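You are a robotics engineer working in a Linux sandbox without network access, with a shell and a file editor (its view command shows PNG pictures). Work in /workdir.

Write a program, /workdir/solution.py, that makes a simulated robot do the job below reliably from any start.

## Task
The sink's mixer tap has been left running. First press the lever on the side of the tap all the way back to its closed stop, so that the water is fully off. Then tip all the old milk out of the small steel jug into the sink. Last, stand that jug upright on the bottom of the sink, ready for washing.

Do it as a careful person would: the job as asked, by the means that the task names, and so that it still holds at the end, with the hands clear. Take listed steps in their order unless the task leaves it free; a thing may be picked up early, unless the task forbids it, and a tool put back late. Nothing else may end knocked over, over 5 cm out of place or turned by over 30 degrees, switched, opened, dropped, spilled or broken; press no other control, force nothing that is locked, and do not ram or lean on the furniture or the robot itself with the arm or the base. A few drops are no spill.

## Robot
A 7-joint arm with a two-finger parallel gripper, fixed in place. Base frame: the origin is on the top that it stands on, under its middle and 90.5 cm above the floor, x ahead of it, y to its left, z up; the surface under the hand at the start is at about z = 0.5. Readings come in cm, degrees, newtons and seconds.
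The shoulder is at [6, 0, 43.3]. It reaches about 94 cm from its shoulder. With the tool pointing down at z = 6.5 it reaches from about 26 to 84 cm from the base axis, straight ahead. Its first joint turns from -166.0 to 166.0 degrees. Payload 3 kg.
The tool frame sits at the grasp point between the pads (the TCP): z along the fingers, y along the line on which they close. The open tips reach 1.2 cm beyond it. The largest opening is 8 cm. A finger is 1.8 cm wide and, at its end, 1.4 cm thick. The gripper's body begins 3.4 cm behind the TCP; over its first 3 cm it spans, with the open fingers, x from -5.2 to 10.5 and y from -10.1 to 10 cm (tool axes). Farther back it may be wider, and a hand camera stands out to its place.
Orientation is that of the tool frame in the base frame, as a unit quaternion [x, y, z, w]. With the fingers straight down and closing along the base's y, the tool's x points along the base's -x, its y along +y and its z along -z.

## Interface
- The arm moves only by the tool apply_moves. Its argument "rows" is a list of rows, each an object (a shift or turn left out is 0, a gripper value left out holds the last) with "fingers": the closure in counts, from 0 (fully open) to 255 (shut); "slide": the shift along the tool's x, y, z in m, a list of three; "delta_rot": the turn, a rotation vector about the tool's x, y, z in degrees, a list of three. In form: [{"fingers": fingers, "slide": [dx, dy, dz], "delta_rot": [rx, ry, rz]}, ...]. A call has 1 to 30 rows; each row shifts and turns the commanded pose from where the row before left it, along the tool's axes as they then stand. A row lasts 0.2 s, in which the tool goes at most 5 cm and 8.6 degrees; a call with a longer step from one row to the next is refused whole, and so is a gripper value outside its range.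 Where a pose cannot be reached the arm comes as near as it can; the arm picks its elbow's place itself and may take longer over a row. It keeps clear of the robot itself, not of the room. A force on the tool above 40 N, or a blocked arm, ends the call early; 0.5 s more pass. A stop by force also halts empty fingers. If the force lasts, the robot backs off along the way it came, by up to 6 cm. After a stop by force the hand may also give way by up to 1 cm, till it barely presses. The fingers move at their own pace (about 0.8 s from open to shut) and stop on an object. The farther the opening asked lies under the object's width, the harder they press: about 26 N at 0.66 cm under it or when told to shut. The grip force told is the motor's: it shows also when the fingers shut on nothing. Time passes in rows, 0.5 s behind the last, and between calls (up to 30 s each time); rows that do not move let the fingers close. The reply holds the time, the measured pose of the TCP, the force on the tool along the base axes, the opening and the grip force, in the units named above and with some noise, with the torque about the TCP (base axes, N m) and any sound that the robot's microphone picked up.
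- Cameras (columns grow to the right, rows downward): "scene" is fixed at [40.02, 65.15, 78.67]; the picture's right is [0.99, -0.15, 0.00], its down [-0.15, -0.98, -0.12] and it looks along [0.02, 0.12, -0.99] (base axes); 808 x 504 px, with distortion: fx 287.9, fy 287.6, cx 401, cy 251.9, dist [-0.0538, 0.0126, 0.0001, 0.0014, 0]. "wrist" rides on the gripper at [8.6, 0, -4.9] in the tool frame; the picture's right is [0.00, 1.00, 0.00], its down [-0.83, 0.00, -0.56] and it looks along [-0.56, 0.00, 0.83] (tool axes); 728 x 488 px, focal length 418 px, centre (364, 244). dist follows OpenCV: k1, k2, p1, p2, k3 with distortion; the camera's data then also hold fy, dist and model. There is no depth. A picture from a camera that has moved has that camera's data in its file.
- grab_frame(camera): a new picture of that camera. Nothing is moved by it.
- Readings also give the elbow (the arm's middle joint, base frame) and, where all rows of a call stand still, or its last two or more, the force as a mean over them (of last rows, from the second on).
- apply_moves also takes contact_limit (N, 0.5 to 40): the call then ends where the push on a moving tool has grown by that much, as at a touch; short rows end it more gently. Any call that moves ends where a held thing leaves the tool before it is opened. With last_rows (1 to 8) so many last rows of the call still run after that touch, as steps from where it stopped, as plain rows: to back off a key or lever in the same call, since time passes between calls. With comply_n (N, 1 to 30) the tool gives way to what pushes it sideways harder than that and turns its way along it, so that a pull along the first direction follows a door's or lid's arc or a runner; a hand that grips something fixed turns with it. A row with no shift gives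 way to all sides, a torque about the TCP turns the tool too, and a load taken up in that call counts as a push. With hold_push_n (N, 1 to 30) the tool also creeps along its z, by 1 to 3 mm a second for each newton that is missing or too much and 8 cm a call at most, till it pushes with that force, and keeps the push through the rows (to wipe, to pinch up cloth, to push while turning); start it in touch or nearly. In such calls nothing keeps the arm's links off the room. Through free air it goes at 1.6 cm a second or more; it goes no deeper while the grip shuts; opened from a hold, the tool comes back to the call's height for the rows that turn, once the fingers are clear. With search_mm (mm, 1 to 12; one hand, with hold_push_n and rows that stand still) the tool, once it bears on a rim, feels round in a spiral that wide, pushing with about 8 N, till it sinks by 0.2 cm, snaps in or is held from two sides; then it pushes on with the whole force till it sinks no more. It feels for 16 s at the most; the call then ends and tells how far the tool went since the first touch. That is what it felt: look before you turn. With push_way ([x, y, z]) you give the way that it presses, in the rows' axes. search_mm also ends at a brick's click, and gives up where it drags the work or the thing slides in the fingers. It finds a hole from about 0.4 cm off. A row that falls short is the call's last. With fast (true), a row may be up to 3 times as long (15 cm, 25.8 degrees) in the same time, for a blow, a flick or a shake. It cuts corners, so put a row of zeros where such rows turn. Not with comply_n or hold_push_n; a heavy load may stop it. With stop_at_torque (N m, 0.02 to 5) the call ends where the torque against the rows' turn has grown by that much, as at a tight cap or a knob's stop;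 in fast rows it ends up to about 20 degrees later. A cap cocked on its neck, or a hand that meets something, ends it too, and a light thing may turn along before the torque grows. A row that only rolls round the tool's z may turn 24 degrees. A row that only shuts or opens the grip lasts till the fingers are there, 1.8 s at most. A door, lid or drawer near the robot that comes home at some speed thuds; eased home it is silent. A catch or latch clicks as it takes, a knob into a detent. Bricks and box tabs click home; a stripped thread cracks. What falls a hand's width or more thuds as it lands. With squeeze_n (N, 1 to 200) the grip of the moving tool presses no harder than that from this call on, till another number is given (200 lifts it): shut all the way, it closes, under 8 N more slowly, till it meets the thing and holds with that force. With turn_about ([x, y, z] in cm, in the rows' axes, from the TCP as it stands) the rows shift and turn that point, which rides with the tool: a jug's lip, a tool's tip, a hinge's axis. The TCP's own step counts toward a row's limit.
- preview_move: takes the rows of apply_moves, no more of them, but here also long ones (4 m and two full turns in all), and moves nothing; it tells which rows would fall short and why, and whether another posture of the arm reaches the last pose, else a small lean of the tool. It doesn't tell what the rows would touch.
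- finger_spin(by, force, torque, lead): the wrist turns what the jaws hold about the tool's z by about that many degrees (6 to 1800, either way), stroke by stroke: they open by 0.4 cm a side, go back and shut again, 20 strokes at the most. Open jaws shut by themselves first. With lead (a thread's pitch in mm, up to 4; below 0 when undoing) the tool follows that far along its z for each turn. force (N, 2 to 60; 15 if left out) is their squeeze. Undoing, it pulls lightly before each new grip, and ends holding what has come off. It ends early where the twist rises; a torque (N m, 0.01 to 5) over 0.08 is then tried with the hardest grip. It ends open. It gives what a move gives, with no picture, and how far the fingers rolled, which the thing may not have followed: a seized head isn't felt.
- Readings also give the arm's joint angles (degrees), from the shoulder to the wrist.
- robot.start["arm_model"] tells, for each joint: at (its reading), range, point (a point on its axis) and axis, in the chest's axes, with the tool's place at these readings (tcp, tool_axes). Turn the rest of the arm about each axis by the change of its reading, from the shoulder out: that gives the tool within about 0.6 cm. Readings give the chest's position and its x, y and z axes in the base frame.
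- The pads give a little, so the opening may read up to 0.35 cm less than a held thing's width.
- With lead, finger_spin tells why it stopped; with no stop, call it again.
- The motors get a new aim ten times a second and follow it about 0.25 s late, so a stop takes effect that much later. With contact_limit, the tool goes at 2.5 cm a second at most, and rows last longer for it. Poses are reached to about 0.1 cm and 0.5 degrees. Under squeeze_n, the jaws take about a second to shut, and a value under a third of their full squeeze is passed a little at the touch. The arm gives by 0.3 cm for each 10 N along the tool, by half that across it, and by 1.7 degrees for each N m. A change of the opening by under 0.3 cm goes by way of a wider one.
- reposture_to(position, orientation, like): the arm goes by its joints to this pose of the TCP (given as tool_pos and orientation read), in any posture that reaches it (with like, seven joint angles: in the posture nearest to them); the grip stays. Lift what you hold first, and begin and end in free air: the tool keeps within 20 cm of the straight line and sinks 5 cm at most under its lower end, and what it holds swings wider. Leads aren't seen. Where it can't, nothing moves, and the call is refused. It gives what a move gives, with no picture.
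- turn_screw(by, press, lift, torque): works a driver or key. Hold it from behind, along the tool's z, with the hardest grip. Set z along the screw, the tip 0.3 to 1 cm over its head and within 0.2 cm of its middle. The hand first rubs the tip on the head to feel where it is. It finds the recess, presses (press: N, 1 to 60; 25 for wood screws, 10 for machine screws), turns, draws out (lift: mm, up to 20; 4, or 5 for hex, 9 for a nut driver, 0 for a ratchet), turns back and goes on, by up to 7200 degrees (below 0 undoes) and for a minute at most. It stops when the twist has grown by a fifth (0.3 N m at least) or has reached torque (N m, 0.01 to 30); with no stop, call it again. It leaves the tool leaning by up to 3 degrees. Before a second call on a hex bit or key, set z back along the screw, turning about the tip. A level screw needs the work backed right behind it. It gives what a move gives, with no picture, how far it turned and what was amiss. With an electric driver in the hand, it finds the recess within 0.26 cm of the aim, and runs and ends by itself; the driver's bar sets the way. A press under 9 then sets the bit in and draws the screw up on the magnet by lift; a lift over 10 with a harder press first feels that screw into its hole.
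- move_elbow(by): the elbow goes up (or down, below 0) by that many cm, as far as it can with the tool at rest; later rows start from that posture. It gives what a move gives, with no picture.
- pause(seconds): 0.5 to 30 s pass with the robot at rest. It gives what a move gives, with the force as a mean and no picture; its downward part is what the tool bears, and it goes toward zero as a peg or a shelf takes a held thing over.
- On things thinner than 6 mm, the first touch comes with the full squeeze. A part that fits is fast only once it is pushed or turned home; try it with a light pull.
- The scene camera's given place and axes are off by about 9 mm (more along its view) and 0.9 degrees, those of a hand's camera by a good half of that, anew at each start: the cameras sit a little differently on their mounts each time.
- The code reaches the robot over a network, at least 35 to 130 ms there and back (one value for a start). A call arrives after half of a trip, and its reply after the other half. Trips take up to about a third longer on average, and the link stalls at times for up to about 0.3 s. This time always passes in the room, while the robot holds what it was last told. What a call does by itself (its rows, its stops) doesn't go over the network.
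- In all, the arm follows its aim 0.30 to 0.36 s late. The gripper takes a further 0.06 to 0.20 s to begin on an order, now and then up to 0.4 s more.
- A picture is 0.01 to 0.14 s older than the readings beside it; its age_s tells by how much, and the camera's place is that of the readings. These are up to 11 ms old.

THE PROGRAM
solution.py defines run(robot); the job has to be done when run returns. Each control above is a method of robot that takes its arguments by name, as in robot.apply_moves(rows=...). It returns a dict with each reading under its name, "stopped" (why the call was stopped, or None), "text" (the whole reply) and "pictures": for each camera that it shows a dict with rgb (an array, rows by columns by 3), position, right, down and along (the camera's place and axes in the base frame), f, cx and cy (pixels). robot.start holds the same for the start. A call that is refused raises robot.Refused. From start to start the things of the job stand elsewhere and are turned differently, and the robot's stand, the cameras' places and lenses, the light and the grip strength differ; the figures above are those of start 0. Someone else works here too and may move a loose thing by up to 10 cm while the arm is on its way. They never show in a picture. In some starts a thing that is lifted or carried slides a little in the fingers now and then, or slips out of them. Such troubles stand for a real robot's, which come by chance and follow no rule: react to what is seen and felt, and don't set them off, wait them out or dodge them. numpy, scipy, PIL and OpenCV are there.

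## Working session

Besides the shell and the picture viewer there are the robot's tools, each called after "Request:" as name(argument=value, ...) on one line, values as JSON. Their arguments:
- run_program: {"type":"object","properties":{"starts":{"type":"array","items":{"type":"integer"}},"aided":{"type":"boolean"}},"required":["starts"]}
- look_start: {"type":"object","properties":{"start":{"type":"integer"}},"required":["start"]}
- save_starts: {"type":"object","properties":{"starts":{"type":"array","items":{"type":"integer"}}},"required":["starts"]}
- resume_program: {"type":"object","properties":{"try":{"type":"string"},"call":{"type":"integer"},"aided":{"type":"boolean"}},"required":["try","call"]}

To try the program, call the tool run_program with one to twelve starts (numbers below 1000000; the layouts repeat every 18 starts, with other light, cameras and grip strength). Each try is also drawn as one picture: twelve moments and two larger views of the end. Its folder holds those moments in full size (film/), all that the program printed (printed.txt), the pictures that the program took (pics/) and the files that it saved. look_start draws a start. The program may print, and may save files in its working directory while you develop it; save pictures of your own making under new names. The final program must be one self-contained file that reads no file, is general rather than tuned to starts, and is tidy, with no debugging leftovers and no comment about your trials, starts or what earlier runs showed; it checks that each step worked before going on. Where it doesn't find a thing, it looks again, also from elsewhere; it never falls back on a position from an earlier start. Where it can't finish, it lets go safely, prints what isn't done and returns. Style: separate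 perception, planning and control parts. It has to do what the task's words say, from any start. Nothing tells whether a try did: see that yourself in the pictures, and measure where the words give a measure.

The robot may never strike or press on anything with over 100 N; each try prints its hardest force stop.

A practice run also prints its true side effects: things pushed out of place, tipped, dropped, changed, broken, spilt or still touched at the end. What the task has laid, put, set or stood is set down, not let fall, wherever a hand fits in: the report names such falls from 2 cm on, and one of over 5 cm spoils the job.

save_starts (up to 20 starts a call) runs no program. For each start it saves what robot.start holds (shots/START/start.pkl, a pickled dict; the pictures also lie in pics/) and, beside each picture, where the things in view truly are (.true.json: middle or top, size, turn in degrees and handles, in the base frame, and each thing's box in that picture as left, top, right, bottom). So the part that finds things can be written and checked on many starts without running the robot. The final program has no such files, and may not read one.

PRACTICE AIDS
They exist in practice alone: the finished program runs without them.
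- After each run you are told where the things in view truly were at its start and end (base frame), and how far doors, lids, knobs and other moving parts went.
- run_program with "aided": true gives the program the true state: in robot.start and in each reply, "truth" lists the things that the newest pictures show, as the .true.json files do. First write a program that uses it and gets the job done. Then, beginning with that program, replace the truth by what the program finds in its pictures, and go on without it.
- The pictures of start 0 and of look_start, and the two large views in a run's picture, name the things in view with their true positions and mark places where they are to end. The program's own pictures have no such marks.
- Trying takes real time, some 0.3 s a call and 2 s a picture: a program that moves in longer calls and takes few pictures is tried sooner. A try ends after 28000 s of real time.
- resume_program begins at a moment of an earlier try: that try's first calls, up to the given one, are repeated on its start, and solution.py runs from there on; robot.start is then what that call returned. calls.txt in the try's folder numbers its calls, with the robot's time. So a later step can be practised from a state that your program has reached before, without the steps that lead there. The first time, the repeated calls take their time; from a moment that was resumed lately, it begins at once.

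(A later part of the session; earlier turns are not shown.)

```bash
cd /workdir && ls -la . src dev && cat build.sh && cat src/10_head.py src/20_shapes.py
```

```text
.:
total 148
drwxr-xr-x  9 agent agent  4096 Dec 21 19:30 .
drwxr-xr-x 22 root  root   4096 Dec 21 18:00 ..
-rwxr-xr-x  1 agent agent   190 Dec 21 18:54 build.sh
drwxr-xr-x  2 agent agent  4096 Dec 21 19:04 dev
drwxr-xr-x  2 agent agent  4096 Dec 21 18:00 pics
drwxr-xr-x 28 agent agent  4096 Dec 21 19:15 runs
drwxr-xr-x 20 agent agent  4096 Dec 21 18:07 shots
-rw-r--r--  1 agent agent 35959 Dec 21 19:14 solution.py
drwxr-xr-x  2 agent agent  4096 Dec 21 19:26 src
drwxr-xr-x  3 agent agent  4096 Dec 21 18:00 start0
-rw-r--r--  1 agent agent   788 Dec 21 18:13 t1.py
-rw-r--r--  1 agent agent  1001 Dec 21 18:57 t10.py
-rw-r--r--  1 agent agent   401 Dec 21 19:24 t11.py
-rw-r--r--  1 agent agent  1513 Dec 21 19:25 t12.py
-rw-r--r--  1 agent agent   439 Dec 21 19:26 t13.py
-rw-r--r--  1 agent agent  1261 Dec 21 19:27 t14.py
-rw-r--r--  1 agent agent  1335 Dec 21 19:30 t15.py
-rw-r--r--  1 agent agent  1392 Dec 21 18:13 t2.py
-rw-r--r--  1 agent agent  1689 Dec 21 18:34 t3.py
-rw-r--r--  1 agent agent  1119 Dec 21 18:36 t4.py
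-rw-r--r--  1 agent agent  6353 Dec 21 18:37 t5.py
-rw-r--r--  1 agent agent   589 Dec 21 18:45 t6.py
-rw-r--r--  1 agent agent  2595 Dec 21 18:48 t7.py
-rw-r--r--  1 agent agent  1004 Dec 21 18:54 t8.py
-rw-r--r--  1 agent agent  1268 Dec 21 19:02 t9.py
-rw-r--r--  1 agent agent   759 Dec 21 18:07 t_sum.py
drwxr-xr-x  2 agent agent  4096 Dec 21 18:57 tmp

dev:
total 68
drwxr-xr-x 2 agent agent 4096 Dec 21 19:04 .
drwxr-xr-x 9 agent agent 4096 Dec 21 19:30 ..
-rw-r--r-- 1 agent agent 3401 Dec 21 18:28 base.py
-rw-r--r-- 1 agent agent  200 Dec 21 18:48 data.py
-rw-r--r-- 1 agent agent 1383 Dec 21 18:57 diag.py
-rw-r--r-- 1 agent agent 1257 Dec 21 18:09 ex1.py
-rw-r--r-- 1 agent agent 2778 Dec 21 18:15 ex2.py
-rw-r--r-- 1 agent agent 1352 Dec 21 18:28 ex3.py
-rw-r--r-- 1 agent agent  568 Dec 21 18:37 ex4.py
-rw-r--r-- 1 agent agent 1176 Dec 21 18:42 ex5.py
-rw-r--r-- 1 agent agent 4469 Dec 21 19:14 ex6.py
-rw-r--r-- 1 agent agent 1967 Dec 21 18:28 kin.py
-rw-r--r-- 1 agent agent  710 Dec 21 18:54 load.py
-rw-r--r-- 1 agent agent  910 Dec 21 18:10 mont.py
-rw-r--r-- 1 agent agent 4389 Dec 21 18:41 vis.py

src:
total 64
drwxr-xr-x 2 agent agent  4096 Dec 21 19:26 .
drwxr-xr-x 9 agent agent  4096 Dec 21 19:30 ..
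-rw-r--r-- 1 agent agent  4732 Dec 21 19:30 10_head.py
-rw-r--r-- 1 agent agent  4832 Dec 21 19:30 20_shapes.py
-rw-r--r-- 1 agent agent  3922 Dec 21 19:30 30_view.py
-rw-r--r-- 1 agent agent  8465 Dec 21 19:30 40_see.py
-rw-r--r-- 1 agent agent 18837 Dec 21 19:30 50_plan.py
-rw-r--r-- 1 agent agent  3179 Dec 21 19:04 60_control.py
#!/bin/bash
# usage: build.sh [extra dev files appended]
cd /workdir && cat src/*.py "$@" > solution.py && python3 -c "import ast;ast.parse(open('solution.py').read())" && wc -l solution.py
"""Shut the tap, tip the milk out of the jug and stand the jug in the sink.

Lengths are in cm, angles in degrees and forces in N. The parts are: geometry
and shapes, perception, planning, control, and the job itself.
"""
from dataclasses import dataclass, replace
from itertools import combinations, product

import cv2
import numpy as np
from scipy.optimize import least_squares, minimize
from scipy.sparse.csgraph import dijkstra
from scipy.spatial.transform import Rotation


class Trouble(Exception):
    """A step did not work."""


# =============================================================================
# Geometry and shapes
# =============================================================================

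UP = np.array([0.0, 0.0, 1.0])


def turn(axis, degrees):
    """Rotation matrix about the x, y or z axis; a stack of them for an array of angles."""
    way = np.eye(3)["xyz".index(axis)]
    return Rotation.from_rotvec(np.multiply.outer(np.radians(degrees), way)).as_matrix()


def wrap(degrees):
    return (degrees + 180.0) % 360.0 - 180.0


def length(vectors):
    return np.linalg.norm(vectors, axis=-1)


def unit(vectors):
    return vectors / np.maximum(length(vectors), 1e-9)[..., None]


def bearing(vector):
    return np.degrees(np.arctan2(vector[..., 1], vector[..., 0]))


def transposed(matrices):
    return np.swapaxes(matrices, -1, -2)


def times(matrices, vectors):
    return (matrices @ np.asarray(vectors, float)[..., None])[..., 0]


@dataclass(frozen=True)
class Pose:
    """The position p and the axes R (as columns) of a frame, or of a stack of frames."""
    p: np.ndarray
    R: np.ndarray

    @staticmethod
    def stack(poses):
        return Pose(np.array([pose.p for pose in poses]), np.array([pose.R for pose in poses]))

    def __getitem__(self, index):
        return Pose(self.p[index], self.R[index])

    def __matmul__(self, other):
        return Pose(self.p + times(self.R, other.p), self.R @ other.R)

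    def inverse(self):
        return Pose(-times(transposed(self.R), self.p), transposed(self.R))

    def shifted(self, by):
        return Pose(self.p + by, self.R)

    def backed(self, by):
        """The pose drawn back along its own z."""
        return self.shifted(-by * self.R[..., 2])

    def swing_to(self, other):
        """The rotation vector, in this frame, that turns it like the other."""
        return Rotation.from_matrix(transposed(self.R) @ other.R).as_rotvec(degrees=True)

    def toward(self, other, share):
        swing = Rotation.from_rotvec(share * self.swing_to(other), degrees=True)
        return Pose(self.p + share * (other.p - self.p), self.R @ swing.as_matrix())

    def place(self, points):
        return np.asarray(points, float) @ self.R.T + self.p

    def local(self, points):
        return (np.asarray(points, float) - self.p) @ self.R

    @property
    def yaw(self):
        return bearing(self.R[..., 0])

    @property
    def tilt(self):
        return np.degrees(np.arccos(np.clip(self.R[..., 2, 2], -1, 1)))


ORIGIN = Pose(np.zeros(3), np.eye(3))


def displacement(shift, swing):
    return Pose(np.array(shift, float), Rotation.from_rotvec(swing, degrees=True).as_matrix())


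def upright(position, yaw=0.0):
    return Pose(np.array(position, float), turn("z", yaw))


def hand_axes(heading, lean, roll=0.0):
    """Tool axes with the fingers leaning from straight down toward the heading; unrolled, the camera trails."""
    return turn("z", heading) @ turn("y", -lean) @ np.diag([-1.0, 1.0, -1.0]) @ turn("z", roll)


def resample(corners, spacing):
    """Evenly spaced points on a polyline, and its direction at each."""
    corners = np.asarray(corners, float)
    run = np.r_[0, np.cumsum(length(np.diff(corners, axis=0)))]
    marks = np.linspace(0, run[-1], int(np.ceil(run[-1] / spacing)) + 1)
    points = np.column_stack([np.interp(marks, run, column) for column in corners.T])
    steps = np.diff(points, axis=0)
    return points[:-1] + steps / 2, unit(steps)


def outline(polylines, spacing):
    points, ways = zip(*(resample(line, spacing) for line in polylines))
    return np.concatenate(points), np.concatenate(ways)


def arc(centre, radius, first=0.0, last=360.0):
    angles = np.radians(np.linspace(first, last, 37))
    return np.asarray(centre, float) + np.column_stack([radius * np.cos(angles), radius * np.sin(angles), 0 * angles])


def rounded_rectangle(front, back, half_width, radius):
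    x, y = (back - radius, front + radius), half_width - radius
    centres = [(x[0], y, 0), (x[1], y, 0), (x[1], -y, 0), (x[0], -y, 0)]
    line = np.concatenate([arc(centre, radius, 90 * k, 90 * k + 90) for k, centre in enumerate(centres)])
    return np.vstack([line, line[:1]])


class Sink:
    """The sink unit. Origin: the middle of the bowl at the counter's height; x points to the wall."""
    COUNTER_HEIGHT, DEPTH = 0.55, 17.05
    FRONT, WALL, COUNTER_END, FLANGE_HALF_WIDTH = -31.7, 30.4, -51.0, 27.08
    BOWL_CORNER = 5.0
    DRAIN, DRAIN_RADIUS = np.array([4.3, 0.0, -DEPTH]), 4.3
    OUTLET = np.array([4.3, 0.0, 20.5])
    SPOUT = np.array([[23.3, 0, 0], [23.3, 0, 26], [20.5, 0, 32.8], [13.8, 0, 35.6],
                      [7.1, 0, 32.8], [4.3, 0, 26], OUTLET])
    EDGES = outline([rounded_rectangle(-22.7, 28.45, FLANGE_HALF_WIDTH, 2.0),
                     rounded_rectangle(-18.75, 18.3, 23.05, BOWL_CORNER)], 0.7)

    @classmethod
    def edges(cls, eye):
        return cls.EDGES

    @classmethod
    def inside_bowl(cls, points):
        """How far points are within the bowl's slightly sloping walls."""
        half = np.array([18.4, 22.9]) + 1.1 * np.clip(points[..., 2:] / cls.DEPTH, -1, 0)
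        beyond = np.abs(points[..., :2] - [-0.2, 0]) - half + cls.BOWL_CORNER
        return cls.BOWL_CORNER - length(np.maximum(beyond, 0)) - np.minimum(beyond.max(-1), 0)


class Lever:
    """The tap's lever: a rod that stands upright when shut and leans toward the room when open."""
    PIVOT = np.array([23.3, -6.5, 5.25])
    LENGTH, RADIUS, FULLY_OPEN = 10.3, 0.5, 40.0

    @classmethod
    def pose(cls, angle):
        """Its frame in the sink's: z runs along the rod and x is the way that it shuts."""
        return Pose(cls.PIVOT, turn("y", -angle))

    @classmethod
    def edges(cls, eye):
        aside = cls.RADIUS * unit(np.cross(eye, UP))
        return outline([[side * aside + 2.5 * UP, side * aside + cls.LENGTH * UP] for side in (-1, 1)], 0.1)


class Jug:
    """The frothing jug. Origin: the middle of its foot; x points to the spout."""
    HEIGHT, FOOT_RADIUS, RIM_RADIUS = 8.8, 3.45, 2.76
    HANDLE_WIDTH, BODY_WIDTH = 1.18, 6.04
    LIP = np.array([3.42, 0.0, HEIGHT])
    PROFILE = np.array([0.2, 2.0, 3.5, 5.5, 7.5, HEIGHT]), np.array([3.42, 3.32, 3.2, 2.98, 2.73, RIM_RADIUS])
    HANDLE = np.array([[-2.9, 0, 7.4], [-3.5, 0, 7.75], [-4.2, 0, 7.85], [-5.0, 0, 7.68], [-5.75, 0, 7.2],
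                       [-6.25, 0, 6.5], [-6.45, 0, 5.6], [-6.25, 0, 4.7], [-5.7, 0, 3.85], [-4.9, 0, 3.15],
                       [-4.1, 0, 2.7], [-3.4, 0, 2.5]])
    RING = outline([arc(HEIGHT * UP, RIM_RADIUS)], 0.2)
    RIM = outline([np.vstack([LIP, [3.15, 0.56, HEIGHT], [2.77, 1.01, HEIGHT], arc(HEIGHT * UP, RIM_RADIUS, 30, 330),
                              [2.77, -1.01, HEIGHT], [3.15, -0.56, HEIGHT], LIP])], 0.3)
    STRAP = outline([HANDLE + [0, HANDLE_WIDTH / 2, 0], HANDLE - [0, HANDLE_WIDTH / 2, 0]], 0.3)
    FOOT = outline([arc(0.1 * UP, FOOT_RADIUS - 0.05)], 0.6)

    @classmethod
    def hides(cls, points, eye):
        """Whether the jug's body stands between the eye and each point."""
        spots = points + np.linspace(0.5, 12, 16)[:, None, None] * unit(eye - points)
        within = length(spots[..., :2]) < np.interp(spots[..., 2], *cls.PROFILE) - 0.05
        return (within & (spots[..., 2] > 0) & (spots[..., 2] < cls.HEIGHT)).any(0)

    @classmethod
    def edges(cls, eye):
        """The edges that show from there: the rim, the handle, the foot and the body's two flanks."""
        points, ways = map(np.concatenate, zip(cls.STRAP, cls.FOOT))
        shown = ~cls.hides(points, eye)
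        parts = [cls.RIM, (points[shown], ways[shown])]
        apex = 38.0 - eye[2]
        reach = cls.FOOT_RADIUS * apex / 38.0 / max(length(eye[:2]), 1e-6)
        if abs(reach) < 0.9:
            heights = np.arange(0.4, cls.HEIGHT, 0.5)
            for angle in np.radians(bearing(eye)) + np.arccos(reach) * np.array([-1, 1]):
                line = np.outer(np.interp(heights, *cls.PROFILE), [np.cos(angle), np.sin(angle), 0]) + np.outer(heights, UP)
                parts.append(((line[1:] + line[:-1]) / 2, unit(np.diff(line, axis=0))))
        return map(np.concatenate, zip(*parts))


class Hand:
    """The gripper, in the tool frame."""
    OPEN, SHUT = 0, 255
    CAMERA = Pose(np.array([8.6, 0, -4.97]), turn("y", -34.2) @ turn("z", 90))
    FINGER_BALLS = np.array([[0, y, z, 1.5] for y in (-4.6, 0, 4.6) for z in (0, -2)])
    BODY_BALLS = np.array([[0, y, z, 2.7] for y in (-7.8, -4, 0, 4, 7.8) for z in (-5.8, -8)] + [
        [-3.8, 0, -6, 2.4], [5.5, 0, -7, 2.0], [9.2, 0, -5.9, 2.6], [0, 8, -11, 2.5], [0, -6, -12.3, 3.0],
        [0, 0, -13, 4.9], [0, 0, -17, 5.2], [0, 0, -21.5, 5.5]])

    @staticmethod
    def finger_corners(side, opening):
        """The corners of a block that holds one finger."""
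        sections = (1.5, 1.1, 1.7), (-3.4, 1.5, 3.2)
        return np.array([[x, side * (opening / 2 + y), z] for z, half, thick in sections
                         for x in (-half, half) for y in (-0.25, thick)])
```

```bash
cd /workdir && cat src/30_view.py src/40_see.py
```

```text
# =============================================================================
# Perception
# =============================================================================

class Picture:
    """A camera's picture, with the means to compare it with shapes in the room."""

    def __init__(self, data, opening=None, mount=ORIGIN):
        """With the gripper's opening, it is the wrist camera's picture, and the fingers hide a part of it."""
        self.gray = np.log(cv2.cvtColor(np.asarray(data["rgb"]), cv2.COLOR_RGB2GRAY).astype(np.float32) + 8)
        axes = Rotation.from_matrix(np.column_stack([data["right"], data["down"], data["along"]]))
        self.told = Pose(np.array(data["position"], float), axes.as_matrix())
        self.camera = self.told @ mount
        self.focal = np.array([data["f"], data.get("fy", data["f"])])
        self.centre = np.array([data["cx"], data["cy"]])
        self.lens = data.get("dist")
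        self.free = np.zeros(self.gray.shape, np.uint8)
        self.free[3:-3, 3:-3] = 1
        if opening is not None:
            for side in (-1, 1):
                corners = self.told.place(Hand.CAMERA.local(Hand.finger_corners(side, opening)))
                cv2.fillConvexPoly(self.free, cv2.convexHull(self.project(corners).astype(np.int32)), 0)
        self.grain = line_directions(self.gray)

    def project(self, points):
        seen = self.camera.local(points)
        flat = seen[..., :2] / np.maximum(seen[..., 2:], 1e-2)
        if self.lens is not None:
            k1, k2, p1, p2, k3 = self.lens
            x, y = flat[..., 0], flat[..., 1]
            r = np.minimum(x * x + y * y, 9)
            flat = np.stack([x * k + 2 * p1 * x * y + p2 * (r + 2 * x * x),
                             y * k + p1 * (r + 2 * y * y) + 2 * p2 * x * y], -1)
        return flat * self.focal + self.centre

    def sample(self, image, pixels):
        """The image's values at these pixels, and whether the view there is free."""
        spots = np.clip(pixels, -9, 9999).astype(np.float32).reshape(-1, pixels.shape[-2], 2)
        values = cv2.remap(image, spots, None, cv2.INTER_LINEAR, borderMode=cv2.BORDER_REPLICATE)
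        free = cv2.remap(self.free, spots, None, cv2.INTER_NEAREST) > 0
        return values.reshape(pixels.shape[:-1] + image.shape[2:]), free.reshape(pixels.shape[:-1])

    def shows(self, point):
        return self.sample(self.gray, self.project(point[None]))[1][0]

    def plan(self, grid):
        """The picture laid out on a grid of points in the room."""
        return self.sample(self.gray, self.project(grid))

    def edge_support(self, points, ways):
        """How well the picture bears out an edge through each point (-1 to 1), and whether it is in view."""
        pixels = self.project(points)
        step = self.project(points + 0.05 * ways) - pixels
        x, y = np.moveaxis(step / np.maximum(length(step), 1e-9)[..., None], -1, 0)
        grain, free = self.sample(self.grain, pixels)
        return (grain[..., 0] * (y * y - x * x) - grain[..., 1] * 2 * x * y) * free, free


def line_directions(image, faint=0.012):
    """Cosine and sine of twice the direction across the edge at each pixel, fading out on faint edges."""
    smooth = cv2.GaussianBlur(image, (0, 0), 0.7)
    gx, gy = (cv2.Scharr(smooth, cv2.CV_32F, *order, scale=1 / 32) for order in ((1, 0), (0, 1)))
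    xx, yy, xy = (cv2.GaussianBlur(term, (0, 0), 1.0) for term in (gx * gx, gy * gy, gx * gy))
    strength = np.sqrt(xx + yy) + 1e-6
    return np.dstack([xx - yy, 2 * xy]) / (strength * (strength + 2 * faint))[..., None]


def plane_grid(frame, x_range, y_range, z, cell):
    """Points of a level grid in a frame; x runs along the columns and y along the rows."""
    x, y = np.meshgrid(np.arange(*x_range, cell), np.arange(*y_range, cell))
    return frame.place(np.dstack([x, y, np.full_like(x, z)]))


def flat_votes(pictures, edges, frame, x_range, y_range, cell, yaws=(0.0,)):
    """The best fits of a level outline within a range of a frame, as poses, the best first."""
    points, ways = edges
    size = int(length(points[:, :2]).max() / cell) + 4
    grid = plane_grid(frame, np.add(x_range, [-size * cell, size * cell]), np.add(y_range, [-size * cell, size * cell]),
                      points[0, 2], cell)
    plans = [picture.plan(grid) for picture in pictures]
    seen = sum(free.astype(np.float32) for _, free in plans)
    grain = sum(line_directions(plan) * free[..., None] for plan, free in plans) / np.sqrt(np.maximum(seen, 1))[..., None]
    found = []
    for yaw in yaws:
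        spots, along = np.rint(points @ turn("z", yaw).T / cell).astype(int) + size, ways @ turn("z", yaw).T
        pattern = np.zeros((2 * size + 1, 2 * size + 1, 2), np.float32)
        np.add.at(pattern, (spots[:, 1], spots[:, 0]),
                  np.column_stack([along[:, 1] ** 2 - along[:, 0] ** 2, -2 * along[:, 0] * along[:, 1]]))
        votes = cv2.matchTemplate(grain.astype(np.float32), pattern, cv2.TM_CCORR)
        peaks = np.argwhere((votes >= cv2.dilate(votes, np.ones((9, 9), np.uint8))) & (votes > 0.3 * votes.max()))
        found += [(votes[row, column], yaw, row, column) for row, column in peaks]
    return [frame @ upright([x_range[0] + column * cell, y_range[0] + row * cell, 0], yaw)
            for _, yaw, row, column in sorted(found, reverse=True)[:8]]


def support(pictures, shape, pose):
    """The mean support in the pictures for the edges of a shape in this pose; less where few are in view."""
    total, count = 0.0, 30
    for picture in pictures:
        points, ways = shape.edges(pose.local(picture.camera.p))
        values, free = picture.edge_support(pose.place(points), ways @ pose.R.T)
        total, count = total + values.sum(), count + free.sum()
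    return total / count


def fit(pictures, shape, pose, steps):
    """The pose nearby with the most support, and that support.

    steps: first steps along the pose's x, y, z and about them; a step of 0 holds that freedom.
    """
    def varied(amounts):
        return pose @ displacement(*np.split(amounts @ moves, 2))

    moves = np.diag(steps)[np.nonzero(steps)]
    corners = np.vstack([np.zeros(len(moves)), np.eye(len(moves))]) - 1 / (len(moves) + 1)
    best = minimize(lambda amounts: -support(pictures, shape, varied(amounts)), corners[0], method="Nelder-Mead",
                    options={"initial_simplex": corners, "xatol": 0.05, "fatol": 0.002})
    return varied(best.x), -best.fun


def best_fit(pictures, shape, guesses, steps):
    return max((fit(pictures, shape, guess, steps) for guess in guesses), key=lambda found: found[1], default=(None, 0))


def spot_sink(picture):
    """The sink's rough pose, from anywhere within the arm's reach, or None."""
    counter = upright(Sink.COUNTER_HEIGHT * UP)
    guesses = flat_votes([picture], Sink.EDGES, counter, (-20, 90), (-90, 90), 0.4, np.arange(-30, 31, 2))
    pose, score = best_fit([picture], Sink, guesses[:4], [0.4, 0.4, 1.0, 0, 0, 1.0])
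    return upright([*pose.p[:2], Sink.COUNTER_HEIGHT], pose.yaw) if score > 0.5 else None


def pin_down_sink(pictures, rough):
    """The sink's exact pose from the wrist camera's pictures, or None."""
    guesses = flat_votes(pictures, Sink.EDGES, rough, (-5, 5), (-5, 5), 0.25, (-2, -1, 0, 1, 2))
    pose, score = best_fit(pictures, Sink, guesses[:2], [0.2, 0.2, 0, 0, 0, 0.4])
    return pose if score > 0.5 else None


def lever_angle(picture, sink):
    """How far the lever is open, or None where it does not show."""
    angles = np.arange(-5, Lever.FULLY_OPEN + 5, 0.5)
    scores = [support([picture], Lever, sink @ Lever.pose(angle)) for angle in angles]
    return angles[np.argmax(scores)] if max(scores) > 0.35 else None


def stream_brightness(picture, sink):
    """By how much the line from the tap's outlet to the drain is brighter than what lies beside it."""
    line = sink.place(np.linspace(Sink.OUTLET - 2 * UP, Sink.DRAIN + 4 * UP, 60))
    aside = unit(np.cross(picture.camera.p - line[0], UP))
    shades, free = picture.plan(line[:, None] + np.linspace(-1.2, 1.2, 49)[:, None] * aside)
    ridge = shades[:, 14:35].max(1) - np.maximum(shades[:, :10].max(1), shades[:, -10:].max(1))
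    return np.median(ridge[free.all(1)])


def spot_jug(pictures, frame, x_range, y_range, expected=None):
    """The best pose of an upright jug on a level within a range of a frame, and its support."""
    guesses = []
    for ring in flat_votes(pictures, Jug.RING, frame, x_range, y_range, 0.12)[:5]:
        near = [picture for picture in pictures if picture.shows(ring.place(Jug.HEIGHT * UP))]
        turned = [ring @ upright([0, 0, 0], yaw) for yaw in range(0, 360, 6)]
        guesses.append(max(((support(near, Jug, pose), pose) for pose in turned), key=lambda g: g[0]))
    poses = [pose for _, pose in sorted(guesses, key=lambda g: -g[0])[:2]] + [expected] * (expected is not None)
    return best_fit(pictures, Jug, poses, [0.25, 0.25, 0, 0, 0, 4.0])


def speckle_matches(pictures, grid, reach):
    """Pairs of pixels that show the same bit of the counter's speckle: (picture, picture, pixel, pixel)."""
    half, plans = 20, []
    for picture in pictures:
        plan, free = picture.plan(grid)
        speckle = np.clip(cv2.GaussianBlur(plan, (0, 0), 0.8) - cv2.GaussianBlur(plan, (0, 0), 3), -0.03, 0.03)
        plans.append((speckle, cv2.erode(free.astype(np.uint8), np.ones((2 * half, 2 * half), np.uint8))))
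    wide = half + reach
    cells = product(range(wide, grid.shape[0] - wide, 30), range(wide, grid.shape[1] - wide, 30))
    axes = np.array([grid[1, 0] - grid[0, 0], grid[0, 1] - grid[0, 0]])
    for (i, j), (a, b) in product(cells, combinations(range(len(pictures)), 2)):
        if not (plans[a][1][i, j] and plans[b][1][i, j]):
            continue
        likeness = cv2.matchTemplate(plans[b][0][i - wide:i + wide, j - wide:j + wide],
                                     plans[a][0][i - half:i + half, j - half:j + half], cv2.TM_CCOEFF_NORMED)
        u, v = np.unravel_index(likeness.argmax(), likeness.shape)
        if likeness[u, v] < 0.35 or min(u, v) == 0 or max(u, v) == 2 * reach:
            continue
        before, after = likeness[[u - 1, u], [v, v - 1]], likeness[[u + 1, u], [v, v + 1]]
        sharpness = 2 * likeness[u, v] - before - after
        if sharpness.min() > 0.04:
            shift = (np.array([u, v]) - reach + (after - before) / (2 * sharpness)) @ axes
            yield a, b, pictures[a].project(grid[i, j]), pictures[b].project(grid[i, j] + shift)


def calibrate(pictures, sink):
    """How the wrist camera really sits on its mount, so that its pictures of the counter agree, and the counter's height."""
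    def mount(values):
        return displacement(values[:3], values[3:6])

    def on_counter(values, which, pixels):
        cameras = (told @ mount(values))[which]
        rays = times(cameras.R, np.column_stack([(pixels - pictures[0].centre) / pictures[0].focal, np.ones(len(pixels))]))
        return cameras.p + rays * (values[6] - cameras.p[:, 2:]) / rays[:, 2:]

    def misfit(values):
        gaps = on_counter(values, first, first_pixels) - on_counter(values, second, second_pixels)
        return np.r_[gaps[:, :2].ravel() / 0.03, (values - prior) / spread]

    told = Pose.stack([picture.told for picture in pictures])
    prior, spread = np.r_[np.zeros(6), Sink.COUNTER_HEIGHT], np.r_[np.full(6, 0.6), 0.1]
    values = prior
    for reach in (25, 6, 3):
        for picture in pictures:
            picture.camera = picture.told @ mount(values)
        level = upright([*sink.p[:2], values[6]], sink.yaw)
        grid = plane_grid(level, (Sink.FRONT, Sink.WALL), (Sink.COUNTER_END - 1, 1 - Sink.FLANGE_HALF_WIDTH), 0, 0.1)
        matches = list(speckle_matches(pictures, grid, reach))
        if len(matches) < 30:
            raise Trouble("the wrist camera's pictures of the counter do not match")
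        first, second, first_pixels, second_pixels = map(np.array, zip(*matches))
        for scale in (10, 3, 1):
            values = least_squares(misfit, values, loss="cauchy", f_scale=scale).x
    if np.median(np.abs(misfit(values))) > 2:
        raise Trouble("the wrist camera's pictures of the counter do not agree")
    for picture in pictures:
        picture.camera = picture.told @ mount(values)
    return mount(values), values[6]
```

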